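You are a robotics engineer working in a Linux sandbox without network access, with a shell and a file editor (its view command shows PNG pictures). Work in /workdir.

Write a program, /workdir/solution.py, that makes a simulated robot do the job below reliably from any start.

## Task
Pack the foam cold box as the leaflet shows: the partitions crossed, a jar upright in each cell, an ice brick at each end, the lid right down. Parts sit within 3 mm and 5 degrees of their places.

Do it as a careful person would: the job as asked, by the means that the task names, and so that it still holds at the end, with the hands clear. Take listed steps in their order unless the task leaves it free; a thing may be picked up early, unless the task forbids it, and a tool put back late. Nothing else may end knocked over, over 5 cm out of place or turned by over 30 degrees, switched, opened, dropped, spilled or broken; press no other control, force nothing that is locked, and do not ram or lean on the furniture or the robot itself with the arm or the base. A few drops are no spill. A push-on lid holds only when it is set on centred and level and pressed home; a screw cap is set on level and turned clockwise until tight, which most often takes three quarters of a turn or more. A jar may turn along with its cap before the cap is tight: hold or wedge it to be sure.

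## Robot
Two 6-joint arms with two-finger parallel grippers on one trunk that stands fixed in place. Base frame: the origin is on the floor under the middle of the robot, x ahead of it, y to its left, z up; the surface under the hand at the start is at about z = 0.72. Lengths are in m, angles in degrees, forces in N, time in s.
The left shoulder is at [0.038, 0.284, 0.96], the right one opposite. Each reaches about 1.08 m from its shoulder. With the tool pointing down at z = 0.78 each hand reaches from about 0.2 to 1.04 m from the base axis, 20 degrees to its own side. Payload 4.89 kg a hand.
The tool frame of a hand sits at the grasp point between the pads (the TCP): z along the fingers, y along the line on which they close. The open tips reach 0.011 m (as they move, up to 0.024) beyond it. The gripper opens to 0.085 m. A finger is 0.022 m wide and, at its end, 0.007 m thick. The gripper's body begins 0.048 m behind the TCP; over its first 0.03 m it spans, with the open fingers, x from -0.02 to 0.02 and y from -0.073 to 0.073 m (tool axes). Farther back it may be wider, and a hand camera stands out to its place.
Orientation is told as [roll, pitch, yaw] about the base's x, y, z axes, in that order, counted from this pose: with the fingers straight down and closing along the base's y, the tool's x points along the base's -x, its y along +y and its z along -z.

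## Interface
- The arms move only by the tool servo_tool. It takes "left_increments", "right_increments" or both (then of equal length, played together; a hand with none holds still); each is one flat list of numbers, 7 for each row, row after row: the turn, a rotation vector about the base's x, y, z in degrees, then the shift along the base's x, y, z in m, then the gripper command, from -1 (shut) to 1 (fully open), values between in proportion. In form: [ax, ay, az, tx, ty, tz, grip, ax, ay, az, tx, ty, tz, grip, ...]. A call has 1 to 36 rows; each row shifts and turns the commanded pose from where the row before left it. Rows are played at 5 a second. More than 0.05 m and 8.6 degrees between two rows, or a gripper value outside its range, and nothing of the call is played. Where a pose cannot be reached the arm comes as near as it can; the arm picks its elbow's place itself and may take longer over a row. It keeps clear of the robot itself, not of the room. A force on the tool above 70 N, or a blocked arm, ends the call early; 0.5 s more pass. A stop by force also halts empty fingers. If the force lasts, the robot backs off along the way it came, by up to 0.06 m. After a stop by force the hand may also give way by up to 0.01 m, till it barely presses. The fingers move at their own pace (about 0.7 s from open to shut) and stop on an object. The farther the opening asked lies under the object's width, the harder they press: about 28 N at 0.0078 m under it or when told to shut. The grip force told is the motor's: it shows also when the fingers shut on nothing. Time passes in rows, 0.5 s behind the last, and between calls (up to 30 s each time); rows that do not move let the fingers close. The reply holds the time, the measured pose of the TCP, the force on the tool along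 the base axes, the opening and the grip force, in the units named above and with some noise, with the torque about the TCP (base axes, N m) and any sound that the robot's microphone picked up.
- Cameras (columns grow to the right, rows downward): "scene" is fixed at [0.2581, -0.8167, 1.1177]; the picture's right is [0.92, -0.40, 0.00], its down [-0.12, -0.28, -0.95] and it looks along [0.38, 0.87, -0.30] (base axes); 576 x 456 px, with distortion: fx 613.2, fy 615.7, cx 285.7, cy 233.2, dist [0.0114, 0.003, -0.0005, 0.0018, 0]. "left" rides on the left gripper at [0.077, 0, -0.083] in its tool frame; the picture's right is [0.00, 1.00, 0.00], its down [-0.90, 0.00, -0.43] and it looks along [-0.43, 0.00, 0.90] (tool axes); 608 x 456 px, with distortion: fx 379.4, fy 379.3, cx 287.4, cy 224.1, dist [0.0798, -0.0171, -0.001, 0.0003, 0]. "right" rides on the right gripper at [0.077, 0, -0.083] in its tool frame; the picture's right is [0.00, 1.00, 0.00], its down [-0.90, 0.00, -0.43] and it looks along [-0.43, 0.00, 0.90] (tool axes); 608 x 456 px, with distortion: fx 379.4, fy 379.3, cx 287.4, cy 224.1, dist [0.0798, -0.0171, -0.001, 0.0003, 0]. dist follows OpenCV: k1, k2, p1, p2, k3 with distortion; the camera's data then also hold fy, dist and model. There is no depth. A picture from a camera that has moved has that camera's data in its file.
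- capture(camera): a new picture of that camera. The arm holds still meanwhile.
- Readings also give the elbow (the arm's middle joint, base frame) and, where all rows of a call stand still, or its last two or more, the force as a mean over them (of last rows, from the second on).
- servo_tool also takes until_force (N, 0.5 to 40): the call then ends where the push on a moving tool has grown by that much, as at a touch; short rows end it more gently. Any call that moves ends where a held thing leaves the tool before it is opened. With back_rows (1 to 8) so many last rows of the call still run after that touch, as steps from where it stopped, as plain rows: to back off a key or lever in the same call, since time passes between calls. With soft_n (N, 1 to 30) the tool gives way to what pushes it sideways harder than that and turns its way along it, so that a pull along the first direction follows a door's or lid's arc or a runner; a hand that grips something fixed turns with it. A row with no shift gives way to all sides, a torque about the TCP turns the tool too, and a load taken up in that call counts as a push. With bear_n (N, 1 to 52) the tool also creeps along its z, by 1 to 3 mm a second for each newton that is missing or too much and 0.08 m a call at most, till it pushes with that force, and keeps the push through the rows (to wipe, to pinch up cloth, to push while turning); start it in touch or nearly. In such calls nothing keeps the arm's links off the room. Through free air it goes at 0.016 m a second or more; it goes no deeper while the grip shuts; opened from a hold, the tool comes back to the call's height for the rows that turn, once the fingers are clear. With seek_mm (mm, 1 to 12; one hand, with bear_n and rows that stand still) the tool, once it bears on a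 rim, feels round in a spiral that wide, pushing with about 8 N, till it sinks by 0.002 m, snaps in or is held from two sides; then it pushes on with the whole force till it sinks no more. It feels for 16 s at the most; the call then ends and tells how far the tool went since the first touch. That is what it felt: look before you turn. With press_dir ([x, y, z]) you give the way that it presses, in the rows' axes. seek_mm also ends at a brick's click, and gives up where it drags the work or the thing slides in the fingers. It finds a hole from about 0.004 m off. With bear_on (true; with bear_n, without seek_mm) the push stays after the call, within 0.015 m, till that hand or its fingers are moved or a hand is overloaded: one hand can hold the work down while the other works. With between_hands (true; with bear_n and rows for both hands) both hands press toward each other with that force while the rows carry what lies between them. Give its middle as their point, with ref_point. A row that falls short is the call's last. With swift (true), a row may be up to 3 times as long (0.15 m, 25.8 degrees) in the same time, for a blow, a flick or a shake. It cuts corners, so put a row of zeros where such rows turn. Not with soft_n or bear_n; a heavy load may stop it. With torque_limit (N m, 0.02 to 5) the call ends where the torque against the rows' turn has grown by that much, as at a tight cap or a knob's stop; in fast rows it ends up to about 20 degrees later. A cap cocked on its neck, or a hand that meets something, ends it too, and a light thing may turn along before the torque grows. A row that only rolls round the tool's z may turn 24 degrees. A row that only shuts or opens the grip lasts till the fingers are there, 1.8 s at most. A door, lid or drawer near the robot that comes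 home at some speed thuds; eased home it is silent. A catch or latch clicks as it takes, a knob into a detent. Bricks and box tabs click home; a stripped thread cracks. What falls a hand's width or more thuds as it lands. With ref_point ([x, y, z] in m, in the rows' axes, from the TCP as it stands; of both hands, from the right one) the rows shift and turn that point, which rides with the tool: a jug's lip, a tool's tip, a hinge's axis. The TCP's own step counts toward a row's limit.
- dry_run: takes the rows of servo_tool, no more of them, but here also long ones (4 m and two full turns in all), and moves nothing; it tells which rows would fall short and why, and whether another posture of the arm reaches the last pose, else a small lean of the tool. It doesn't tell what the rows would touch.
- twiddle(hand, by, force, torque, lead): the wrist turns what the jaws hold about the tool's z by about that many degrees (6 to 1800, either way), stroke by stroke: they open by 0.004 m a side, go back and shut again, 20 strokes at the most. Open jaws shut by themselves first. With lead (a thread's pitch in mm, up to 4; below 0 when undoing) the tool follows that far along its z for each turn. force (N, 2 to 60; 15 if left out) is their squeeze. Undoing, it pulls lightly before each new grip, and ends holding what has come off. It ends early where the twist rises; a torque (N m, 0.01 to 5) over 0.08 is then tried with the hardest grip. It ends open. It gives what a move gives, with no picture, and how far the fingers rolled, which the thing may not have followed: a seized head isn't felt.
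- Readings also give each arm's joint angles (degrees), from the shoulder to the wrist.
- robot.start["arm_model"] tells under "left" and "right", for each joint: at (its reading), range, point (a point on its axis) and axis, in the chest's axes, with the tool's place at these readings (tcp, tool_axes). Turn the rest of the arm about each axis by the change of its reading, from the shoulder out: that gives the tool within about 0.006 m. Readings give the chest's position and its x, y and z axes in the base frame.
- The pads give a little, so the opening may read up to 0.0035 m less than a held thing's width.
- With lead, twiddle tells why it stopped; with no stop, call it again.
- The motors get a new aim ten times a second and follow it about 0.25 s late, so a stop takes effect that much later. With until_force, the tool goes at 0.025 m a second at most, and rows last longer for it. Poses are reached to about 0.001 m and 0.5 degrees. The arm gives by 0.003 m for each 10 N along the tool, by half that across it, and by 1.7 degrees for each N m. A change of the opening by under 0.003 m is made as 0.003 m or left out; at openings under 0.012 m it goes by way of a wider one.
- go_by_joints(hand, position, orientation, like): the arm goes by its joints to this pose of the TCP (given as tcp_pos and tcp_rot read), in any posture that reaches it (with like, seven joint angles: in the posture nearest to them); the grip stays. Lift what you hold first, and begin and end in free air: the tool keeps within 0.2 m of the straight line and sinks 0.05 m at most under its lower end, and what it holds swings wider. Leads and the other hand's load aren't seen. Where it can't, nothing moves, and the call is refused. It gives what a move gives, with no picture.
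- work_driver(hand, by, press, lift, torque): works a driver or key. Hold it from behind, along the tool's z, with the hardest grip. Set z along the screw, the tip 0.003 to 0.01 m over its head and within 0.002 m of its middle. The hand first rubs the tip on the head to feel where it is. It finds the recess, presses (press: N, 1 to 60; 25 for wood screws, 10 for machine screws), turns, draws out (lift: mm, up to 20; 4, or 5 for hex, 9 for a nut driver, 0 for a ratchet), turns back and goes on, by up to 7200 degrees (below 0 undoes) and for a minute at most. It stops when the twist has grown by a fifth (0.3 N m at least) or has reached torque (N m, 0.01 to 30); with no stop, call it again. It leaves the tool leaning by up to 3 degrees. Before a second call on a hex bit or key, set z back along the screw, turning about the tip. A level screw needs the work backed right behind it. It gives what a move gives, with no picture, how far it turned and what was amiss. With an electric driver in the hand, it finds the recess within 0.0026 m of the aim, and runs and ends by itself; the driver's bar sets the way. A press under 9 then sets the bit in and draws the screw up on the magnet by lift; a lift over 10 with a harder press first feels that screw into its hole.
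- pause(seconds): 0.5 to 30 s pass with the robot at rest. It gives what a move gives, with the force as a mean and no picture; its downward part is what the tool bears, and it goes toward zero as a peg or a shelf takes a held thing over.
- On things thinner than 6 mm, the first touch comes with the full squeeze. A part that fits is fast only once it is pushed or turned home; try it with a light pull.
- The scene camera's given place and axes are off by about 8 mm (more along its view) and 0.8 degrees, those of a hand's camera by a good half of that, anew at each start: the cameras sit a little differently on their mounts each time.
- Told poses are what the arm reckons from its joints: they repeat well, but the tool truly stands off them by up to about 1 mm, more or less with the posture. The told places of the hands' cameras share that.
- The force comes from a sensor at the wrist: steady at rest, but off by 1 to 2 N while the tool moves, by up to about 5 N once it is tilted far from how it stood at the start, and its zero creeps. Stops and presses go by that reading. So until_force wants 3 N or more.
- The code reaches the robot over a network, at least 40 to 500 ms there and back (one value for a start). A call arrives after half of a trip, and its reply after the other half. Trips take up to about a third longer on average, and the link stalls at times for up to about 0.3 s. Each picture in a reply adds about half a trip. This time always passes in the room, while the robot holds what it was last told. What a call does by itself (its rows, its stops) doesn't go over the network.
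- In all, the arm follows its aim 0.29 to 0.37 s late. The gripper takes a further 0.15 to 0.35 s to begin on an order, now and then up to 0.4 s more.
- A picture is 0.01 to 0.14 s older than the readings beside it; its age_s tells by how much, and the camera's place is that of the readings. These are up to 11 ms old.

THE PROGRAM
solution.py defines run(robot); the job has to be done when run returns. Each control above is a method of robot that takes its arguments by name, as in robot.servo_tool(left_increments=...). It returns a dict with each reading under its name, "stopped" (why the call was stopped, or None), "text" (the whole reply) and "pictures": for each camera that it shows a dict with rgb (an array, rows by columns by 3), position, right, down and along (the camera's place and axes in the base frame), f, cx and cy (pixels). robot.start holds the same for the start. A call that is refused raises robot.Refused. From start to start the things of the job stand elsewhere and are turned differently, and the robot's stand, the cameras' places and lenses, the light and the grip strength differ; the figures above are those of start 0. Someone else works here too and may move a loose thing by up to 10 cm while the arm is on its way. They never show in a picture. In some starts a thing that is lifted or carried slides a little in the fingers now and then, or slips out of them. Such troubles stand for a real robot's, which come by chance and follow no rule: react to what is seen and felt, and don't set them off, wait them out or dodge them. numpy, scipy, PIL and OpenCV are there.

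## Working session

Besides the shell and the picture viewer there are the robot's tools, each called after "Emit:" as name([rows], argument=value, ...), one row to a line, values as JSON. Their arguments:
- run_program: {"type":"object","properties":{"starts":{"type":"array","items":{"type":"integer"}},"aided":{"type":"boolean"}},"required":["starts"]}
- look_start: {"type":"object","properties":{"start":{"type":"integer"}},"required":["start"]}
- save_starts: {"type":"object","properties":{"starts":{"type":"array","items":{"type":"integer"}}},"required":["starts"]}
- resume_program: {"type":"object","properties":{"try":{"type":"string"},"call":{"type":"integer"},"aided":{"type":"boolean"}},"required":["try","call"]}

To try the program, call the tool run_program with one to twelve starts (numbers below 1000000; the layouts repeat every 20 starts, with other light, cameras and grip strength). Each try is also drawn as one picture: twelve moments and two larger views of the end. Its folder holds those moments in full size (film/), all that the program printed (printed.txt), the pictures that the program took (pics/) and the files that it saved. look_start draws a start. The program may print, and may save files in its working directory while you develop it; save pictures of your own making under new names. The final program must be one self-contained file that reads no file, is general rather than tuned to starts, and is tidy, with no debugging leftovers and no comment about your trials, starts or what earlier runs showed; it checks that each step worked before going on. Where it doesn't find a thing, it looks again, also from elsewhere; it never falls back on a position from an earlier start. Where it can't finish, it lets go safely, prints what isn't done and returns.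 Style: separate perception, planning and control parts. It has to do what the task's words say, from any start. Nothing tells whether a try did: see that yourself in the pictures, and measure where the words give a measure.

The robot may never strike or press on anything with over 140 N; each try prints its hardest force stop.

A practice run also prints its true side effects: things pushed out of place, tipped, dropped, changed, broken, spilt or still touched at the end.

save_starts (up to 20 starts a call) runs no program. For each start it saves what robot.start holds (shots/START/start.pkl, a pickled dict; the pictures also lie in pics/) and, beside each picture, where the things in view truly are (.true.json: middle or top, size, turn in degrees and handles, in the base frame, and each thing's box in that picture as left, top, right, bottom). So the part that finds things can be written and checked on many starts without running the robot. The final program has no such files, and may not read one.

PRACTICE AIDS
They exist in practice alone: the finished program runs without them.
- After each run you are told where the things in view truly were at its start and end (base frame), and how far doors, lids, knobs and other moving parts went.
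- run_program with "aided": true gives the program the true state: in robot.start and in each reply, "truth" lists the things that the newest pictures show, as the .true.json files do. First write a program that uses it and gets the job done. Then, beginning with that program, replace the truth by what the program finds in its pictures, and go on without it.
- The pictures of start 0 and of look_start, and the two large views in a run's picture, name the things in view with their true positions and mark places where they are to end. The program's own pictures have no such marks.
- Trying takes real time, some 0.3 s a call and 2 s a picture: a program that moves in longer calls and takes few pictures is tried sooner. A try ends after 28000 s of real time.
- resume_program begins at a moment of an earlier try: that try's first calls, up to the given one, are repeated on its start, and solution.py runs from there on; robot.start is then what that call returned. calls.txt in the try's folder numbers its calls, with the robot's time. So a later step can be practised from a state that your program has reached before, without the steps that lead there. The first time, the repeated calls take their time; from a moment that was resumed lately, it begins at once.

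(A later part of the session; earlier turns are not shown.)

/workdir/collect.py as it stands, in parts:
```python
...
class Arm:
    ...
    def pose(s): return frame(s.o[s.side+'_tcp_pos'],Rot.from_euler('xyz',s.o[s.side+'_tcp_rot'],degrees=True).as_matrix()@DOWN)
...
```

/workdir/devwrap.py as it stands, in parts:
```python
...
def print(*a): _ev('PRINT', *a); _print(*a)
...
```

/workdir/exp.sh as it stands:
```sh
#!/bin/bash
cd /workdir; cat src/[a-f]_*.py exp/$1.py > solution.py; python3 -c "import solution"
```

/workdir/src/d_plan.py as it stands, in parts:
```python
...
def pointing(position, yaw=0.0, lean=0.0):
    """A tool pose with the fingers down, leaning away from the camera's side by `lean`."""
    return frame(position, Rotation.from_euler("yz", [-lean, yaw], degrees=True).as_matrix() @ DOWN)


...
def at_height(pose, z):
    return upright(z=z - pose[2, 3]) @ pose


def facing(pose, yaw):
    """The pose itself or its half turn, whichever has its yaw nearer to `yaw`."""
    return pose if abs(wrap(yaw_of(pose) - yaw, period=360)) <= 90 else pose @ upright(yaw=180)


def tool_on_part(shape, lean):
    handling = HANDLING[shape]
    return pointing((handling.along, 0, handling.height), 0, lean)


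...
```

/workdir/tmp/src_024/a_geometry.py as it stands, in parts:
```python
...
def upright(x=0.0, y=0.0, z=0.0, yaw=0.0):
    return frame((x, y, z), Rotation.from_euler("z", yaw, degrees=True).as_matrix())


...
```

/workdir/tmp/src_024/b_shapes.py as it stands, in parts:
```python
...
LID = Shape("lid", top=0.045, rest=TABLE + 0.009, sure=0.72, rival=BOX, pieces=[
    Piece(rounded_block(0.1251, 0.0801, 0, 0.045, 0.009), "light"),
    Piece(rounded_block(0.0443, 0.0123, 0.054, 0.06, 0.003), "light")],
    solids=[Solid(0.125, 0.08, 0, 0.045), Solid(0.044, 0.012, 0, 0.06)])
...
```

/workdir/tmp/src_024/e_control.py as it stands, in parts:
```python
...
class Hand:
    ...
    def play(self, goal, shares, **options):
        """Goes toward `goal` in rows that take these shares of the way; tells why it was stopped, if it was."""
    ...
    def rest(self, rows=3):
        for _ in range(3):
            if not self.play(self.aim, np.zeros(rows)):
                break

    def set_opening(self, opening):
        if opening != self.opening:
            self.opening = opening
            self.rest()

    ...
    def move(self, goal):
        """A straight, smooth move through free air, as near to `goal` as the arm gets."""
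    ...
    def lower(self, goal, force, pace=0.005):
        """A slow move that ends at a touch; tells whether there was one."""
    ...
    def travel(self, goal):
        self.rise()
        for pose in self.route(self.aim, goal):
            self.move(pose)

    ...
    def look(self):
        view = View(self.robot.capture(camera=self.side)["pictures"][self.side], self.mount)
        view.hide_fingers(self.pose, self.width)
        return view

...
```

```bash
cd /workdir && for s in 87 61 56 46; do echo $s; grep -v '^$' runs/026_start$s/printed.txt | sort -s -t: -k1,1 | cut -c1-120; done
```

```text
87
17: 18.8/9.2 18.3/6.8 18.3/7.0 18.3/7.5 18.3/7.4 18.3/7.4
17: 18.3/8.6 18.3/7.1 18.3/7.0 18.3/6.9 18.3/7.2 18.3/7.1
17: 18.3/7.2 18.3/6.7 18.3/7.0 18.3/6.6 18.3/7.0 18.3/6.4
17: 18.3/7.9 18.3/7.8 18.3/7.1 18.3/7.2 18.3/6.9 18.3/7.4
17: 18.3/8.9 18.3/7.1 18.3/7.3 18.3/6.7 18.3/6.7 18.3/7.5
17: 18.3/7.3 18.3/7.6 18.3/6.6 18.3/6.6 18.3/7.2 18.3/7.0
18: 19.2/4.4 19.6/4.8 19.6/4.9 19.6/4.9 19.6/4.8 19.6/4.7
18: 19.2/7.4 19.2/5.3 19.2/5.4 19.2/5.6 19.2/5.4 19.2/5.3
18: 19.2/4.3 19.6/5.1 19.6/4.4 19.6/4.3 19.6/4.6 19.6/4.6
18: 19.2/7.8 19.2/5.7 19.2/5.4 19.2/5.4 19.2/5.7 19.2/5.7
18: 19.2/5.2 19.2/5.1 19.2/4.8 19.2/5.2 19.2/5.4 19.2/5.3
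18: 19.2/6.7 18.8/5.4 18.8/5.7 18.8/5.5 18.8/5.7 18.8/5.8
19: 19.6/15.3 28.8/0.0!
19: 20.0/5.2 20.0/4.0 20.0/4.6 20.0/4.1 20.0/4.4 20.0/4.8
19: 20.0/5.4 19.2/0.1!
19: 20.0/4.9 20.0/4.6 20.0/3.7 20.0/3.7 20.0/4.7 20.0/4.4
19: 20.0/5.7 28.4/0.0!
19: 20.0/5.6 27.6/1.5!
20: 21.1/8.5 26.5/1.3!
20: 20.9/4.4 22.4/1.3!
20: 20.4/4.9 24.8/6.5!
20: 20.9/5.9 20.4/3.5 22.0/11.1 20.4/4.3 20.4/3.8 20.4/3.8
20: 20.9/6.0 20.4/4.4 20.4/3.9 20.4/4.3 20.4/3.5 20.4/3.5
20: 20.9/3.7 20.9/3.3 20.9/3.3 20.9/3.4 20.9/2.9 20.9/3.0
{17: 0, 18: 0, 19: 4, 20: 3}
61
17: 18.9/9.7 18.9/8.2 18.9/8.4 18.9/8.2 18.9/7.8 18.9/8.1
17: 18.9/9.3 18.3/8.7 18.3/8.7 18.3/8.4 18.3/8.2 18.3/9.0
17: 18.3/9.6 18.3/9.1 18.3/9.0 18.3/9.0 18.3/8.8 18.3/8.5
17: 18.9/10.5 18.9/7.7 18.9/7.8 18.9/7.7 18.9/7.7 18.9/8.2
17: 18.9/6.7 18.9/7.6 18.9/7.7 18.9/7.2 18.9/7.6 18.9/7.7
17: 18.9/6.8 18.9/7.8 18.9/7.7 18.9/7.8 18.9/7.4 18.9/7.2
18: 19.2/6.4 19.5/6.7 19.5/6.4 19.5/6.2 19.5/7.1 19.5/6.3
18: 19.5/6.2 19.5/6.1 19.5/6.0 19.5/6.3 19.5/6.3 19.5/5.9
18: 19.5/5.8 19.5/6.5 19.5/6.4 19.5/6.5 19.5/6.5 19.5/6.3
18: 19.5/6.2 19.5/6.5 19.5/6.3 19.5/6.4 19.5/6.0 19.5/6.0
18: 19.2/6.6 19.2/6.7 19.2/7.3 19.2/6.9 19.2/6.8 19.2/6.9
18: 19.2/5.8 19.5/6.2 19.5/6.5 19.5/7.2 19.5/7.1 19.5/6.1
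19: 20.5/6.5 19.5/9.0 28.8/0.0!
19: 20.1/6.4 20.1/5.6 20.1/5.3 20.1/6.0 20.1/5.7 20.1/5.1
19: 20.1/6.8 20.5/5.0 20.5/4.4 20.5/4.9 20.5/4.3 20.5/4.6
19: 20.1/5.3 20.1/5.0 20.1/5.3 20.1/5.4 20.1/5.7 20.1/5.3
19: 20.1/5.6 20.1/5.1 20.1/5.5 20.1/5.5 20.1/5.6 20.1/5.7
19: 20.1/3.7 20.5/4.0 20.5/4.8 20.5/4.5 20.5/4.3 20.5/4.8
20: 20.8/6.0 22.0/2.1!
20: 20.8/4.6 20.8/4.6 20.8/4.2 20.8/3.9 20.8/3.8 20.8/3.8
20: 21.1/5.2 20.8/4.1 20.8/3.7 20.8/3.9 20.8/4.2 20.8/4.1
20: 20.8/4.9 22.3/1.4!
20: 20.8/4.9 20.8/4.2 20.8/3.9 20.8/4.5 20.8/4.3 20.8/4.7
20: 20.8/3.9 20.8/4.0 20.8/4.4 20.8/3.9 20.8/4.4 20.8/4.5
{17: 0, 18: 0, 19: 1, 20: 2}
56
17: 19.2/9.5 18.8/8.8 18.8/8.9 18.8/8.6 18.8/9.5 18.8/8.6
17: 19.2/8.9 18.8/9.0 18.8/8.4 18.8/9.0 18.8/8.8 18.8/8.6
17: 18.8/10.3 18.8/9.6 18.8/9.2 18.8/9.2 18.8/9.8 18.8/9.5
17: 18.8/8.3 19.2/8.9 19.2/8.7 19.2/8.6 19.2/8.7 19.2/8.7
17: 18.8/9.6 18.8/9.2 18.8/8.8 18.8/9.4 18.8/9.1 18.8/9.0
17: 19.2/10.0 18.8/8.7 18.8/8.9 18.8/9.1 18.8/8.5 18.8/9.1
18: 19.6/8.8 19.6/7.8 19.6/7.6 19.6/6.8 19.6/7.5 19.6/7.3
18: 19.2/7.6 19.2/7.1 19.2/7.5 19.2/7.5 19.2/7.4 19.2/7.6
18: 19.6/7.4 19.6/7.0 19.6/7.1 19.6/7.0 19.6/7.2 19.6/7.4
18: 19.6/8.8 19.2/7.9 19.2/7.5 19.2/7.5 19.2/7.7 19.2/7.5
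18: 19.6/8.5 19.2/7.5 20.0/11.5 19.2/7.5 19.2/7.4 19.2/7.4
18: 19.6/7.9 19.6/7.3 19.6/7.6 19.6/7.1 19.6/7.3 19.6/7.3
19: 20.0/7.3 28.0/0.3!
19: 20.4/7.0 20.4/6.0 20.4/6.2 20.4/5.4 20.4/5.6 20.4/5.9
19: 20.4/6.4 20.0/6.2 20.0/5.7 20.0/5.4 20.0/5.8 20.0/5.7
19: 20.0/8.0 26.4/1.5!
19: 20.4/7.6 24.4/1.6!
19: 20.4/4.2 20.4/5.1 20.4/5.9 20.4/5.1 20.4/5.3 20.4/5.3
20: 21.2/4.0 21.2/4.9 21.2/3.6 21.2/3.8 21.2/3.9 21.2/4.2
20: 21.2/5.2 20.8/5.2 20.8/4.7 20.8/5.0 20.8/4.6 20.8/4.7
20: 17.2/0.0
20: 19.6/37.5 24.4/17.1!
20: 20.8/4.1 21.2/5.1 21.2/4.1 21.2/4.5 21.2/4.3 20.8/4.2
20: 21.2/4.7 21.2/4.9 21.2/4.3 21.2/4.4 21.2/4.2 21.2/5.0
{17: 0, 18: 0, 19: 3, 20: 2}
46
17: 19.2/8.5 18.7/7.6 18.7/7.5 18.7/7.8 18.7/7.7 18.7/7.4
17: 19.2/9.2 18.7/8.2 18.7/8.4 18.7/8.0 18.7/8.1 18.7/8.5
17: 18.7/8.8 18.7/8.4 18.7/7.8 18.7/7.9 18.7/7.8 18.7/8.9
17: 18.7/8.8 18.7/8.4 18.7/7.7 18.7/7.5 18.7/8.1 18.7/8.0
17: 18.7/10.2 19.2/6.7 19.2/6.9 19.2/6.0 19.2/6.9 19.2/7.3
17: 19.2/9.7 18.7/7.9 18.7/8.0 18.7/7.9 18.7/7.7 18.7/8.0
18: 19.9/7.5 19.7/5.8 19.7/6.5 19.7/6.3 19.7/6.6 19.7/6.5
18: 20.4/11.8 19.2/6.5 19.2/6.3 19.2/6.3 19.2/6.4 19.2/6.8
18: 19.7/6.3 19.7/6.6 19.7/6.2 19.7/6.3 19.7/5.6 19.7/5.9
18: 19.7/7.3 19.2/6.5 19.2/6.4 19.2/6.4 19.2/6.9 19.2/6.4
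18: 19.7/6.9 19.7/6.2 19.7/6.5 19.7/6.1 19.7/5.9 19.7/6.9
18: 19.7/7.0 19.7/6.4 19.7/5.8 19.7/6.1 19.7/6.4 19.7/6.0
19: 20.4/6.0 20.9/4.5 20.9/4.7 20.9/4.9 20.9/4.4 20.9/4.8
19: 20.4/4.8 20.4/4.3 20.4/4.9 20.4/4.6 20.4/4.4 20.4/4.7
19: 19.9/6.0 19.9/5.0 19.9/5.2 19.9/5.2 19.9/5.7 19.9/5.0
19: 20.4/5.8 19.9/5.3 19.9/5.0 19.9/5.1 19.9/5.0 19.9/5.0
19: 20.4/4.0 20.9/3.8 20.9/4.5 20.9/4.4 20.9/3.6 20.9/4.4
19: 20.4/5.4 19.9/5.3 19.9/5.3 19.9/5.0 19.9/5.5 19.9/4.9
20: 21.1/3.5 21.1/3.7 21.1/3.9 21.1/3.8 21.1/3.6 21.1/3.6
20: 21.1/5.1 20.9/3.8 20.9/4.1 20.9/3.7 20.9/4.3 20.9/3.5
20: 21.1/3.5 21.1/3.8 21.1/3.2 21.1/3.4 21.1/4.1 21.1/3.3
20: 21.1/4.2 21.1/3.6 21.1/3.7 21.1/3.6 21.1/3.8 21.1/3.7
20: 21.1/4.4 21.1/4.2 21.1/3.5 21.1/3.5 21.1/3.2 21.1/3.8
20: 21.1/5.2 20.9/4.2 20.9/3.9 20.9/4.3 20.9/4.3 20.9/4.3
{17: 0, 18: 0, 19: 0, 20: 0}
```

```bash
cd /workdir && cat > exp/e9.py <<'EOF'
def run(robot):
    L=Hand(robot,'left'); L.opening=0.02; last={}; known={}; out=[]
    real=robot.servo_tool
    def upd(o):
        last['o']=o
        for t in o['truth']:
            known[t['name']]=t
            if t['name'] in ('crab roe jar','blue ice brick'): moved.append('%s %s t%d'%(t['name'][-3:],((np.array(t['centre'])-known['foam cold box']['centre'])*1000).round()[:2],t['tilt']))
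        return o
    moved=[]
    class W:
        Refused=robot.Refused
        def servo_tool(s,**k): return upd(real(**k))
        def capture(s,**k): return robot.capture(**k)
    L.robot=W(); known['foam cold box']=dict(centre=[0.7222,-0.0455,0.755])
    def lid():
        t=known['foam lid']; b=known['foam cold box']['centre']
        return ' [%d]%.1f/%.1f z%.0f (%s t%d)'%(L.opening*1000,L.width*1000,L.grip_force,(L.pose[2,3]-.851)*1000,' '.join('%d'%x for x in ((np.array(t['centre'])-b)*1000).round()-(0,0,57)),t['tilt'])
    top=L.aim.copy(); seat=at_height(top,.851)
    for ask,stages,dx in [(17,(25,),0),(17,(21,25),0),(16,(25,),0),(16,(21,25),0),(0,(19,22,25),0),(17,(25,),.001),(17,(21,25),.001),(16,(21,25),-.001),(0,(19,22,25),.001),(17,(25,),-.001),(17,(21,25),-.001),(0,(25,),0)]:
        L.set_opening(ask/1000); L.move(upright(dx,0,.042)@seat); L.rest(8); line='%d %s %.0f:'%(ask,stages,dx*1000)+lid()
        L.lower(upright(dx,0,.009)@seat,4); line+=lid()
        for w in stages:
            L.set_opening(w/1000); line+=lid()
            L.lower(upright(dx,0,.009 if w<25 else -.012)@seat,4 if w<25 else 8,pace=.0025); line+=lid()
        L.set_opening(.04); line+=lid(); out.append(line+'\n    '+'; '.join(moved[-3:])); moved.clear()
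        c=known['foam lid']['centre']; L.move(upright(c[0]-top[0,3],c[1]-top[1,3],c[2]-.812+.03)@seat); L.move(upright(z=-.03)@L.aim)
        L.set_opening(.017); L.move(upright(z=.05)@L.aim)
    print('\n'.join(out)); print(known['foam cold box'])
EOF
./exp.sh e9
```

```text
(no output)
```

Emit:
resume_program(try="020_start48", call=400, aided=true)

```text
start 48: the program ran to its end; ended at 1040 s after 149 calls; force stops 0; side effects: cold lid is still touched; picture: runs/027_start48/film.png
truly, at the start (base frame, m): foam cold box middle [0.723, -0.045, 0.755], turned -89.0 degrees; short partition middle [0.604, 0.292, 0.754], turned -91.0 degrees; long partition middle [0.656, 0.291, 0.754], turned -91.0 degrees; crab roe jar middle [0.662, -0.249, 0.76], turned -94.0 degrees; crab roe jar middle [0.656, -0.333, 0.76], turned -94.0 degrees; crab roe jar middle [0.58, -0.243, 0.76], turned -94.0 degrees; crab roe jar middle [0.575, -0.327, 0.76], turned -94.0 degrees; blue ice brick middle [0.772, -0.258, 0.759], turned -94.0 degrees; blue ice brick middle [0.766, -0.338, 0.759], turned -94.0 degrees; foam lid middle [0.824, 0.327, 0.758], turned 86.0 degrees; new waybill label middle [0.645, -0.615, 0.795], turned -90.0 degrees; red tape gun middle [0.703, -0.486, 0.749], turned 2.0 degrees; label feeder middle [0.671, -0.615, 0.757], turned -90.0 degrees; partition rack middle [0.724, 0.291, 0.732], turned -91.0 degrees; jar tray middle [0.684, -0.292, 0.727], turned -94.0 degrees
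truly, at the end (base frame, m): foam cold box middle [0.727, -0.044, 0.755], turned -89.0 degrees; short partition middle [0.727, -0.043, 0.759], turned -179.0 degrees; long partition middle [0.727, -0.043, 0.759], turned -89.0 degrees; crab roe jar middle [0.7, -0.002, 0.77], turned -95.0 degrees; crab roe jar middle [0.755, -0.084, 0.77], turned -107.0 degrees; crab roe jar middle [0.702, -0.083, 0.77], turned -104.0 degrees; blue ice brick middle [0.725, -0.136, 0.769], turned -89.0 degrees; blue ice brick middle [0.721, 0.048, 0.769], turned -89.0 degrees; foam lid middle [0.716, -0.044, 0.865], turned 91.0 degrees; jar tray middle [0.684, -0.293, 0.727], turned -94.0 degrees; cold box leaflet middle [1.027, -0.126, 0.853], turned -102.0 degrees; red tape gun middle [0.703, -0.486, 0.749], turned 2.0 degrees; partition rack middle [0.726, 0.29, 0.732], turned -91.0 degrees; new waybill label middle [0.645, -0.615, 0.795], turned -90.0 degrees; label feeder middle [0.671, -0.615, 0.757], turned -90.0 degrees
) [21]22.0/3.3 z14 (3 3 8 t0) [25]25.2/0.5 z14 (0 3 8 t1) [25]26.0/3.4 z2 (0 2 3 t1) [40]39.6/0.0 z4 (-1 2 3 t1)
    jar [-25. -35.] t0; ick [  4. -91.] t0; ick [ 1. 90.] t0
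0 (19, 22, 25) 0: [0]15.2/26.1 z42 (-1 -6 41 t2) [0]15.2/26.0 z25 (-1 -5 25 t1) [19]19.6/0.0 z26 (3 -6 8 t3) [19]19.6/0.0 z19 (-1 -6 3 t2) [22]22.4/0.2 z19 (-1 -6 4 t2) [22]22.4/0.2 z16 (-1 -6 2 t2) [25]25.6/0.9 z15 (0 -6 2 t2) [25]25.6/0.1 z14 (-1 -7 2 t2) [40]39.6/0.1 z13 (-1 -7 4 t2)
    jar [-28. -30.] t0; ick [  2. -91.] t0; ick [-1. 92.] t0
17 (25,) 1: [17]26.4/31.1 z41 (-1 -5 42 t2) [17]26.4/31.8 z8 (0 -5 9 t2) [25]26.0/1.8 z8 (0 -5 4 t2) [25]26.0/3.6 z1 (-1 -6 3 t2) [40]40.0/0.1 z1 (0 -6 4 t2)
    jar [-28. -30.] t0; ick [  2. -91.] t0; ick [-1. 92.] t0
17 (21, 25) 1: [17]26.4/37.7 z43 (0 -5 42 t2) [17]26.4/37.9 z9 (1 -4 9 t2) [21]26.4/19.4 z9 (1 -4 9 t2) [21]26.4/19.6 z9 (1 -4 9 t2) [25]26.0/2.9 z9 (0 -5 4 t2) [25]26.0/2.6 z7 (0 -4 6 t2) [40]40.8/0.0 z7 (0 -2 3 t1)
    jar [-28. -35.] t0; ick [  2. -90.] t0; ick [-2. 92.] t0
16 (21, 25) -1: [16]26.0/30.9 z42 (-1 0 41 t1) [16]26.0/32.1 z10 (-1 0 9 t1) [21]26.0/19.9 z9 (-1 0 8 t1) [21]26.0/19.7 z9 (-1 0 8 t1) [25]26.0/1.7 z9 (0 0 0 t0) [25]26.0/2.3 z-3 (0 0 0 t0) [40]40.0/0.1 z-3 (0 0 0 t0)
    jar [-28. -43.] t0; ick [  4. -92.] t0; ick [-3. 92.] t0
0 (19, 22, 25) 1: [0]14.8/37.6 z42 (4 -1 41 t0) [0]14.8/37.6 z25 (4 -1 24 t0) [19]20.4/5.1 z25 (3 -1 20 t4) [19]20.8/6.5 z24 (2 -1 20 t5) [22]23.2/0.1 z25 (5 0 4 t3) [22]23.2/0.0 z18 (5 0 4 t3) [25]23.2/0.1 z19 (5 0 4 t3) [25]23.2/0.2 z10 (6 0 0 t3) [40]40.4/0.1 z10 (14 1 0 t3)
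    jar [-32. -39.] t0; ick [  2. -91.] t0; ick [-2. 92.] t0
17 (25,) -1: [17]18.8/7.5 z41 (8 -1 42 t1) [17]18.8/8.5 z22 (8 -1 24 t0) [25]25.6/0.1 z22 (10 0 4 t3) [25]25.2/0.1 z11 (11 0 0 t3) [40]40.4/1.2 z11 (18 0 1 t3)
    jar [-26. -40.] t0; ick [  6. -92.] t0; ick [ 1. 91.] t0
17 (21, 25) -1: [17]18.8/7.3 z42 (2 0 43 t1) [17]19.2/8.1 z21 (3 0 23 t2) [21]20.8/0.0 z22 (6 0 4 t3) [21]20.8/0.3 z16 (6 0 3 t3) [25]24.8/0.5 z17 (8 0 3 t3) [25]24.8/0.0 z16 (9 0 2 t3) [40]40.0/0.1 z15 (15 0 2 t3)
    jar [-26. -39.] t0; ick [  5. -91.] t0; ick [ 2. 92.] t0
0 (25,) 0: [0]16.0/24.7 z42 (-6 0 43 t2) [0]15.6/24.0 z24 (-5 0 25 t0) [25]24.8/0.1 z25 (-6 -1 4 t3) [25]24.8/0.7 z13 (-8 -1 1 t3) [40]39.6/0.0 z13 (-13 -1 2 t3)
    jar [-26. -39.] t0; ick [  4. -91.] t0; ick [ 0. 92.] t0
{'name': 'foam cold box', 'centre': [0.727, -0.044, 0.755], 'size': [0.25, 0.16, 0.07], 'yaw': -89.0, 'tilt': 0, 'foot_top_z': [0.72, 0.79]}
```

```bash
cd /workdir && head -12 runs/027_start48/printed.txt | cut -c1-420
```

```text
17 (25,) 0: [17]19.2/7.0 z42 (1 1 42 t1) [17]18.8/7.1 z24 (1 1 24 t0) [25]24.4/0.0 z24 (2 -1 3 t2) [25]24.4/0.0 z17 (2 -1 2 t2) [40]40.4/0.2 z17 (2 -1 2 t2)
    jar [-29. -35.] t0; ick [  1. -91.] t0; ick [-1. 91.] t0
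17 (21, 25) 0: [17]19.2/7.1 z42 (10 2 42 t2) [17]19.2/7.6 z21 (10 2 21 t3) [21]20.8/0.1 z21 (10 0 4 t3) [21]20.8/0.0 z16 (10 0 2 t3) [25]24.8/0.0 z16 (11 0 3 t3) [25]24.8/0.5 z12 (12 1 1 t3) [40]40.0/0.3 z11 (18 1 1 t3)
    jar [-26. -35.] t0; ick [  5. -90.] t0; ick [ 2. 91.] t0
16 (25,) 0: [16]18.8/7.6 z42 (10 1 43 t1) [16]18.8/7.9 z23 (11 1 24 t0) [25]25.2/0.0 z23 (11 0 4 t3) [25]25.2/0.3 z12 (12 0 0 t3) [40]40.4/0.1 z12 (18 0 1 t3)
    jar [-26. -36.] t0; ick [  5. -91.] t0; ick [ 2. 90.] t0
16 (21, 25) 0: [16]18.0/9.0 z41 (4 2 43 t1) [16]18.4/10.5 z22 (5 2 24 t2) [21]21.6/2.1 z22 (3 3 16 t3) [21]22.0/3.3 z14 (3 3 8 t0) [25]25.2/0.5 z14 (0 3 8 t1) [25]26.0/3.4 z2 (0 2 3 t1) [40]39.6/0.0 z4 (-1 2 3 t1)
    jar [-25. -35.] t0; ick [  4. -91.] t0; ick [ 1. 90.] t0
0 (19, 22, 25) 0: [0]15.2/26.1 z42 (-1 -6 41 t2) [0]15.2/26.0 z25 (-1 -5 25 t1) [19]19.6/0.0 z26 (3 -6 8 t3) [19]19.6/0.0 z19 (-1 -6 3 t2) [22]22.4/0.2 z19 (-1 -6 4 t2) [22]22.4/0.2 z16 (-1 -6 2 t2) [25]25.6/0.9 z15 (0 -6 2 t2) [25]25.6/0.1 z14 (-1 -7 2 t2) [40]39.6/0.1 z13 (-1 -7 4 t2)
    jar [-28. -30.] t0; ick [  2. -91.] t0; ick [-1. 92.] t0
17 (25,) 1: [17]26.4/31.1 z41 (-1 -5 42 t2) [17]26.4/31.8 z8 (0 -5 9 t2) [25]26.0/1.8 z8 (0 -5 4 t2) [25]26.0/3.6 z1 (-1 -6 3 t2) [40]40.0/0.1 z1 (0 -6 4 t2)
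    jar [-28. -30.] t0; ick [  2. -91.] t0; ick [-1. 92.] t0
```

```bash
cd /workdir && cat > exp/e10.py <<'EOF'
def run(robot):
    L=Hand(robot,'left'); last={'o':robot.start}; known={}
    real=robot.servo_tool
    class W:
        Refused=robot.Refused
        def servo_tool(s,**k):
            o=real(**k); last['o']=o; lid(); return o
        def capture(s,**k):
            o=robot.capture(**k); last['o']=o; lid(); return o
    L.robot=W()
    def lid():
        for t in last['o']['truth']: known[t['name']]=t
        return known['foam lid']
    def lid_pose():
        t=lid(); c=t['centre']; return facing(upright(c[0],c[1],c[2]-.03,t['yaw']),15)
    L.opening=0.04; out=[]
    for _ in range(2): L.travel(upright(z=.12)@lid_pose()@tool_on_part(LID,0)); L.look()
    for along,h,lean,yaw in [(0,69,0,0),(0,68,0,0),(0,67,0,0),(0,66,0,0),(0,65,0,0),(0,73,0,0),(0,77,0,0),(20,69,0,0),(35,69,0,0),(0,70,10,0),(0,68,10,0),(0,69,0,4),(0,67,0,0),(0,66,0,0)]:
        base=lid_pose()@pointing((along/1000,0,h/1000),yaw,lean); L.move(upright(z=.03)@base); L.move(base)
        line='%s F%.1f:'%((along,h,lean,yaw),last['o']['left_ft_force'][2]); L.opening=0
        for dz in (0,0,.02,.02):
            st=L.play(upright(0,0,dz)@base,np.r_[np.ones(3)/3,0] if dz else np.zeros(3)); line+=' %.1f/%.1f F%.1f%s'%(L.width*1000,L.grip_force,last['o']['left_ft_force'][2],'!' if st else '')
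        out.append(line+' %s t%d'%(lid()['centre'],lid()['tilt']))
        L.lower(base,4); L.set_opening(0.04); L.move(upright(z=.05)@L.aim); L.look()
    print('\n'.join(out))
EOF
./exp.sh e10
```

```text
(no output)
```

Emit:
run_program(starts=[87,56], aided=true)

```text
start 87: the program ran to its end; ended at 214 s after 145 calls; force stops 0; side effects: none; picture: runs/028_start87/film.png
truly, at the start (base frame, m): foam cold box middle [0.72, 0.003, 0.755], turned -81.0 degrees; short partition middle [0.622, 0.342, 0.754], turned -92.0 degrees; long partition middle [0.674, 0.34, 0.754], turned -92.0 degrees; crab roe jar middle [0.732, -0.215, 0.76], turned -90.0 degrees; crab roe jar middle [0.731, -0.299, 0.76], turned -90.0 degrees; crab roe jar middle [0.65, -0.215, 0.76], turned -90.0 degrees; crab roe jar middle [0.649, -0.299, 0.76], turned -90.0 degrees; blue ice brick middle [0.842, -0.218, 0.759], turned -90.0 degrees; blue ice brick middle [0.841, -0.298, 0.759], turned -90.0 degrees; foam lid middle [0.8, 0.336, 0.759], turned -92.0 degrees; jar tray middle [0.756, -0.257, 0.727], turned -90.0 degrees; new waybill label middle [0.695, -0.565, 0.795], turned -90.0 degrees; red tape gun middle [0.754, -0.436, 0.749], turned 2.0 degrees; label feeder middle [0.721, -0.565, 0.757], turned -90.0 degrees; partition rack middle [0.742, 0.338, 0.732], turned -92.0 degrees
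truly, at the end (base frame, m): foam cold box middle [0.72, 0.003, 0.755], turned -81.0 degrees; short partition middle [0.622, 0.342, 0.754], turned -92.0 degrees; long partition middle [0.674, 0.34, 0.754], turned -92.0 degrees; crab roe jar middle [0.732, -0.215, 0.76], turned -90.0 degrees; crab roe jar middle [0.731, -0.299, 0.76], turned -90.0 degrees; crab roe jar middle [0.65, -0.215, 0.76], turned -90.0 degrees; crab roe jar middle [0.649, -0.299, 0.76], turned -90.0 degrees; blue ice brick middle [0.842, -0.218, 0.759], turned -90.0 degrees; blue ice brick middle [0.841, -0.298, 0.759], turned -90.0 degrees; foam lid middle [0.797, 0.336, 0.759], turned -88.0 degrees; partition rack middle [0.742, 0.338, 0.732], turned -92.0 degrees; jar tray middle [0.756, -0.257, 0.727], turned -90.0 degrees; new waybill label middle [0.695, -0.565, 0.795], turned -90.0 degrees; red tape gun middle [0.754, -0.436, 0.749], turned 2.0 degrees; label feeder middle [0.721, -0.565, 0.757], turned -90.0 degrees
(0, 69, 0, 0) F0.2: 14.8/41.6 F1.3 14.4/41.9 F0.9 14.4/41.6 F-0.9 14.4/42.2 F-0.6 [0.799, 0.336, 0.779] t0
(0, 68, 0, 0) F1.0: 14.4/41.8 F1.4 14.4/42.1 F1.8 14.4/42.2 F-0.6 14.4/41.7 F-0.9 [0.799, 0.336, 0.779] t0
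(0, 67, 0, 0) F0.5: 14.4/42.0 F1.5 14.4/41.9 F1.7 14.4/41.8 F-0.7 14.4/41.8 F-1.0 [0.799, 0.336, 0.778] t0
(0, 66, 0, 0) F0.5: 14.4/41.9 F2.6 14.4/41.7 F1.6 14.4/41.9 F-1.2 14.4/41.7 F-1.0 [0.8, 0.336, 0.779] t0
(0, 65, 0, 0) F0.6: 14.4/41.7 F3.5 14.4/41.9 F3.2 14.4/41.7 F-1.1 14.4/41.6 F-0.9 [0.8, 0.336, 0.778] t0
(0, 73, 0, 0) F0.3: 14.8/41.5 F2.1 14.4/41.4 F3.3 14.4/41.5 F-0.7 14.4/41.6 F-0.6 [0.799, 0.336, 0.779] t0
(0, 77, 0, 0) F1.2: 14.8/40.6 F2.1 14.4/41.8 F1.4 14.4/41.9 F-0.6 14.4/41.4 F-0.8 [0.799, 0.336, 0.778] t0
(20, 69, 0, 0) F0.3: 15.3/41.6 F1.8 14.4/41.3 F2.2 14.4/41.8 F-0.5 14.4/41.9 F-0.7 [0.798, 0.336, 0.778] t0
(35, 69, 0, 0) F0.1: 14.4/40.8 F1.1 14.4/42.2 F1.3 14.4/41.7 F-0.8 14.4/41.7 F-0.5 [0.798, 0.336, 0.779] t0
(0, 70, 10, 0) F1.4: 14.8/41.3 F1.9 14.4/41.4 F2.9 16.4/26.6 F-0.3 14.4/41.6 F-0.1 [0.797, 0.336, 0.778] t0
(0, 68, 10, 0) F1.5: 15.3/41.4 F2.7 14.4/41.8 F3.1 14.4/41.2 F0.1 14.4/41.8 F0.6 [0.797, 0.336, 0.778] t0
(0, 69, 0, 4) F1.0: 14.8/41.4 F1.9 14.4/41.6 F1.6 14.4/41.4 F-0.6 14.4/41.7 F-0.7 [0.797, 0.336, 0.778] t0
(0, 67, 0, 0) F0.4: 14.8/41.0 F1.4 14.4/42.1 F1.6 14.4/41.5 F-1.4 14.4/41.8 F-1.3 [0.797, 0.336, 0.779] t0
(0, 66, 0, 0) F0.8: 14.8/40.7 F1.8 14.4/41.9 F1.7 14.4/42.1 F-0.9 14.4/41.3 F-0.8 [0.797, 0.336, 0.779] t0

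start 56: the program ran to its end; ended at 196 s after 144 calls; force stops 0; side effects: none; picture: runs/028_start56/film.png
truly, at the start (base frame, m): foam cold box middle [0.718, -0.042, 0.755], turned -90.0 degrees; short partition middle [0.567, 0.307, 0.754], turned -98.0 degrees; long partition middle [0.619, 0.3, 0.754], turned -98.0 degrees; crab roe jar middle [0.665, -0.26, 0.76], turned -93.0 degrees; crab roe jar middle [0.66, -0.344, 0.76], turned -93.0 degrees; crab roe jar middle [0.583, -0.256, 0.76], turned -93.0 degrees; crab roe jar middle [0.578, -0.34, 0.76], turned -93.0 degrees; blue ice brick middle [0.774, -0.268, 0.759], turned -93.0 degrees; blue ice brick middle [0.77, -0.348, 0.759], turned -93.0 degrees; foam lid middle [0.741, 0.315, 0.759], turned -89.0 degrees; new waybill label middle [0.645, -0.615, 0.795], turned -90.0 degrees; red tape gun middle [0.704, -0.486, 0.749], turned 2.0 degrees; label feeder middle [0.671, -0.615, 0.757], turned -90.0 degrees; jar tray middle [0.687, -0.304, 0.727], turned -93.0 degrees; partition rack middle [0.686, 0.29, 0.732], turned -98.0 degrees
truly, at the end (base frame, m): foam cold box middle [0.718, -0.042, 0.755], turned -90.0 degrees; short partition middle [0.567, 0.307, 0.754], turned -98.0 degrees; long partition middle [0.619, 0.3, 0.754], turned -98.0 degrees; crab roe jar middle [0.665, -0.26, 0.76], turned -93.0 degrees; crab roe jar middle [0.66, -0.344, 0.76], turned -93.0 degrees; crab roe jar middle [0.583, -0.256, 0.76], turned -93.0 degrees; crab roe jar middle [0.578, -0.34, 0.76], turned -93.0 degrees; blue ice brick middle [0.774, -0.268, 0.759], turned -93.0 degrees; blue ice brick middle [0.77, -0.348, 0.759], turned -93.0 degrees; foam lid middle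 [0.738, 0.316, 0.759], turned -85.0 degrees; partition rack middle [0.686, 0.29, 0.732], turned -98.0 degrees; new waybill label middle [0.645, -0.615, 0.795], turned -90.0 degrees; red tape gun middle [0.704, -0.486, 0.749], turned 2.0 degrees; label feeder middle [0.671, -0.615, 0.757], turned -90.0 degrees; jar tray middle [0.687, -0.304, 0.727], turned -93.0 degrees
(0, 69, 0, 0) F0.9: 15.6/41.1 F2.2 15.2/42.1 F1.5 15.2/41.7 F-0.8 15.2/41.6 F-0.8 [0.74, 0.315, 0.778] t0
(0, 68, 0, 0) F0.5: 15.6/41.8 F3.0 15.2/41.8 F1.2 14.8/41.8 F-1.1 14.8/42.5 F-1.2 [0.74, 0.316, 0.779] t0
(0, 67, 0, 0) F0.6: 15.6/41.4 F1.5 14.8/42.3 F1.2 14.8/42.1 F-0.8 14.8/41.4 F-0.8 [0.74, 0.316, 0.779] t0
(0, 66, 0, 0) F0.0: 15.2/41.1 F1.6 14.8/41.9 F0.3 14.8/41.8 F-0.8 14.8/41.9 F-0.5 [0.74, 0.316, 0.779] t0
(0, 65, 0, 0) F0.4: 15.2/41.6 F2.9 14.8/41.9 F2.7 14.8/42.2 F-0.9 14.8/41.5 F-1.0 [0.739, 0.315, 0.777] t0
(0, 73, 0, 0) F0.0: 15.2/42.2 F1.0 14.8/41.0 F1.0 14.8/41.8 F-0.5 14.8/42.5 F-0.4 [0.739, 0.315, 0.779] t0
(0, 77, 0, 0) F0.4: 15.2/41.3 F0.7 14.8/41.9 F2.1 14.8/42.5 F-0.7 14.8/41.4 F-0.5 [0.739, 0.315, 0.779] t0
(20, 69, 0, 0) F1.0: 15.2/42.3 F3.3 14.8/41.7 F1.6 14.8/42.0 F-0.6 14.8/42.3 F-0.4 [0.739, 0.315, 0.779] t0
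(35, 69, 0, 0) F1.0: 15.2/41.8 F1.5 14.8/41.5 F1.9 14.8/41.6 F-0.7 14.8/41.9 F-0.5 [0.738, 0.315, 0.779] t0
(0, 70, 10, 0) F0.8: 15.2/41.8 F1.5 15.2/42.3 F1.3 15.2/41.6 F-1.4 14.8/41.8 F-1.3 [0.738, 0.315, 0.779] t0
(0, 68, 10, 0) F0.2: 15.6/41.3 F1.6 14.8/41.9 F1.2 14.8/41.8 F-1.1 14.8/42.2 F-1.2 [0.739, 0.316, 0.778] t0
(0, 69, 0, 4) F0.3: 15.2/41.1 F1.4 14.8/41.6 F1.2 14.8/41.4 F-0.8 14.8/41.8 F-0.5 [0.738, 0.316, 0.778] t0
(0, 67, 0, 0) F0.9: 15.6/41.7 F2.3 14.8/42.2 F2.2 14.8/42.0 F-1.2 14.8/41.9 F-1.0 [0.738, 0.315, 0.778] t0
(0, 66, 0, 0) F0.3: 15.2/41.7 F1.3 14.8/41.1 F0.9 14.8/42.1 F-1.0 14.8/41.9 F-0.9 [0.738, 0.316, 0.779] t0
```

```bash
cd /workdir && cat > exp/e11.py <<'EOF'
def run(robot):
    L=Hand(robot,'left'); last={'o':robot.start}; known={}
    real=robot.servo_tool
    class W:
        Refused=robot.Refused
        def servo_tool(s,**k):
            o=real(**k); last['o']=o; lid(); return o
        def capture(s,**k):
            o=robot.capture(**k); last['o']=o; lid(); return o
    L.robot=W()
    def lid():
        for t in last['o']['truth']: known[t['name']]=t
        return known['foam lid']
    def lid_pose():
        t=lid(); c=t['centre']; return facing(upright(c[0],c[1],c[2]-.03,t['yaw']),15)
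    L.opening=0.04; out=[]
    for _ in range(2): L.travel(upright(z=.12)@lid_pose()@tool_on_part(LID,0)); L.look()
    base=lid_pose()@tool_on_part(LID,0); L.move(upright(z=.02)@base); L.lower(upright(z=-.02)@base,4); out.append('touch %.1f'%((L.pose[2,3]-lid_pose()[2,3])*1000)); L.move(upright(z=.03)@base)
    for w,via in [(20,0),(20,24),(19,0),(19.5,23)]*6:
        base=lid_pose()@tool_on_part(LID,0); L.move(upright(z=.03)@base); L.move(base)
        if via: L.set_opening(via/1000)
        L.opening=w/1000; line='%s:'%((w,via),)
        for k,(dz,dx) in enumerate([(0,0)]*6+[(.02,0),(.02,-.03),(.02,0),(.02,-.03),(.02,0),(.02,-.03),(.02,0)]):
            st=L.play(upright(dx,0,dz)@base,np.r_[np.ones(5)/5,0] if dz else np.zeros(2)); line+='%s %.1f/%.0f%s'%(' |' if k==6 else '',L.width*1000,L.grip_force,'!' if st else '')
            if dz and (st or L.grip_force<1): break
        else: L.lower(base,4)
        out.append(line)
        L.set_opening(0.04); L.move(upright(z=.05)@L.aim); L.look()
    open('out.txt','w').write('\n'.join(out))
EOF
./exp.sh e11
```

```text
(no output)
```

Emit:
run_program(starts=[87,56,63], aided=true)

```text
start 87: the program ran to its end; ended at 731 s after 455 calls; force stops 0; side effects: none; picture: runs/029_start87/film.png
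truly, at the start (base frame, m): foam cold box middle [0.72, 0.003, 0.755], turned -81.0 degrees; short partition middle [0.622, 0.342, 0.754], turned -92.0 degrees; long partition middle [0.674, 0.34, 0.754], turned -92.0 degrees; crab roe jar middle [0.732, -0.215, 0.76], turned -90.0 degrees; crab roe jar middle [0.731, -0.299, 0.76], turned -90.0 degrees; crab roe jar middle [0.65, -0.215, 0.76], turned -90.0 degrees; crab roe jar middle [0.649, -0.299, 0.76], turned -90.0 degrees; blue ice brick middle [0.842, -0.218, 0.759], turned -90.0 degrees; blue ice brick middle [0.841, -0.298, 0.759], turned -90.0 degrees; foam lid middle [0.8, 0.336, 0.759], turned -92.0 degrees; jar tray middle [0.756, -0.257, 0.727], turned -90.0 degrees; new waybill label middle [0.695, -0.565, 0.795], turned -90.0 degrees; red tape gun middle [0.754, -0.436, 0.749], turned 2.0 degrees; label feeder middle [0.721, -0.565, 0.757], turned -90.0 degrees; partition rack middle [0.742, 0.338, 0.732], turned -92.0 degrees
truly, at the end (base frame, m): foam cold box middle [0.72, 0.003, 0.755], turned -81.0 degrees; short partition middle [0.621, 0.342, 0.754], turned -92.0 degrees; long partition middle [0.673, 0.34, 0.754], turned -92.0 degrees; crab roe jar middle [0.732, -0.215, 0.76], turned -90.0 degrees; crab roe jar middle [0.731, -0.299, 0.76], turned -90.0 degrees; crab roe jar middle [0.65, -0.215, 0.76], turned -90.0 degrees; crab roe jar middle [0.649, -0.299, 0.76], turned -90.0 degrees; blue ice brick middle [0.842, -0.218, 0.759], turned -90.0 degrees; blue ice brick middle [0.841, -0.298, 0.759], turned -90.0 degrees; foam lid middle [0.761, 0.334, 0.759], turned -92.0 degrees; partition rack middle [0.741, 0.338, 0.732], turned -92.0 degrees; jar tray middle [0.756, -0.257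, 0.727], turned -90.0 degrees; new waybill label middle [0.695, -0.565, 0.795], turned -90.0 degrees; red tape gun middle [0.754, -0.436, 0.749], turned 2.0 degrees; label feeder middle [0.721, -0.565, 0.757], turned -90.0 degrees

start 56: the program ran to its end; ended at 682 s after 460 calls; force stops 0; side effects: none; picture: runs/029_start56/film.png
truly, at the start (base frame, m): foam cold box middle [0.718, -0.042, 0.755], turned -90.0 degrees; short partition middle [0.567, 0.307, 0.754], turned -98.0 degrees; long partition middle [0.619, 0.3, 0.754], turned -98.0 degrees; crab roe jar middle [0.665, -0.26, 0.76], turned -93.0 degrees; crab roe jar middle [0.66, -0.344, 0.76], turned -93.0 degrees; crab roe jar middle [0.583, -0.256, 0.76], turned -93.0 degrees; crab roe jar middle [0.578, -0.34, 0.76], turned -93.0 degrees; blue ice brick middle [0.774, -0.268, 0.759], turned -93.0 degrees; blue ice brick middle [0.77, -0.348, 0.759], turned -93.0 degrees; foam lid middle [0.741, 0.315, 0.759], turned -89.0 degrees; new waybill label middle [0.645, -0.615, 0.795], turned -90.0 degrees; red tape gun middle [0.704, -0.486, 0.749], turned 2.0 degrees; label feeder middle [0.671, -0.615, 0.757], turned -90.0 degrees; jar tray middle [0.687, -0.304, 0.727], turned -93.0 degrees; partition rack middle [0.686, 0.29, 0.732], turned -98.0 degrees
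truly, at the end (base frame, m): foam cold box middle [0.718, -0.042, 0.755], turned -90.0 degrees; short partition middle [0.563, 0.307, 0.754], turned -98.0 degrees; long partition middle [0.615, 0.3, 0.754], turned -97.0 degrees; crab roe jar middle [0.665, -0.26, 0.76], turned -93.0 degrees; crab roe jar middle [0.66, -0.344, 0.76], turned -93.0 degrees; crab roe jar middle [0.583, -0.256, 0.76], turned -93.0 degrees; crab roe jar middle [0.578, -0.34, 0.76], turned -93.0 degrees; blue ice brick middle [0.774, -0.268, 0.759], turned -93.0 degrees; blue ice brick middle [0.77, -0.348, 0.759], turned -93.0 degrees; foam lid middle [0.712, 0.32, 0.759], turned -89.0 degrees; partition rack middle [0.682, 0.291, 0.732], turned -98.0 degrees; new waybill label middle [0.645, -0.615, 0.795], turned -90.0 degrees; red tape gun middle [0.704, -0.486, 0.749], turned 2.0 degrees; label feeder middle [0.671, -0.615, 0.757], turned -90.0 degrees; jar tray middle [0.687, -0.304, 0.727], turned -93.0 degrees

start 63: the program ran to its end; ended at 620 s after 401 calls; force stops 0; side effects: none; picture: runs/029_start63/film.png
truly, at the start (base frame, m): foam cold box middle [0.75, 0.06, 0.755], turned -90.0 degrees; short partition middle [0.627, 0.384, 0.754], turned -91.0 degrees; long partition middle [0.679, 0.383, 0.754], turned -91.0 degrees; crab roe jar middle [0.702, -0.145, 0.76], turned -94.0 degrees; crab roe jar middle [0.696, -0.228, 0.76], turned -94.0 degrees; crab roe jar middle [0.62, -0.139, 0.76], turned -94.0 degrees; crab roe jar middle [0.614, -0.223, 0.76], turned -94.0 degrees; blue ice brick middle [0.811, -0.154, 0.759], turned -94.0 degrees; blue ice brick middle [0.806, -0.234, 0.759], turned -94.0 degrees; foam lid middle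 [0.841, 0.386, 0.759], turned 164.0 degrees; red tape gun middle [0.753, -0.386, 0.749], turned 2.0 degrees; new waybill label middle [0.695, -0.515, 0.795], turned -90.0 degrees; jar tray middle [0.724, -0.188, 0.727], turned -94.0 degrees; label feeder middle [0.721, -0.515, 0.757], turned -90.0 degrees; partition rack middle [0.747, 0.382, 0.732], turned -91.0 degrees
truly, at the end (base frame, m): foam cold box middle [0.75, 0.06, 0.755], turned -90.0 degrees; short partition middle [0.624, 0.384, 0.754], turned -91.0 degrees; long partition middle [0.676, 0.383, 0.754], turned -91.0 degrees; crab roe jar middle [0.702, -0.145, 0.76], turned -94.0 degrees; crab roe jar middle [0.696, -0.228, 0.76], turned -94.0 degrees; crab roe jar middle [0.62, -0.139, 0.76], turned -94.0 degrees; crab roe jar middle [0.614, -0.223, 0.76], turned -94.0 degrees; blue ice brick middle [0.811, -0.154, 0.759], turned -94.0 degrees; blue ice brick middle [0.806, -0.234, 0.759], turned -94.0 degrees; foam lid middle [0.844, 0.395, 0.759], turned 164.0 degrees; partition rack middle [0.744, 0.381, 0.732], turned -91.0 degrees; red tape gun middle [0.753, -0.386, 0.749], turned 2.0 degrees; new waybill label middle [0.695, -0.515, 0.795], turned -90.0 degrees; jar tray middle [0.724, -0.188, 0.727], turned -94.0 degrees; label feeder middle [0.721, -0.515, 0.757], turned -90.0 degrees
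```

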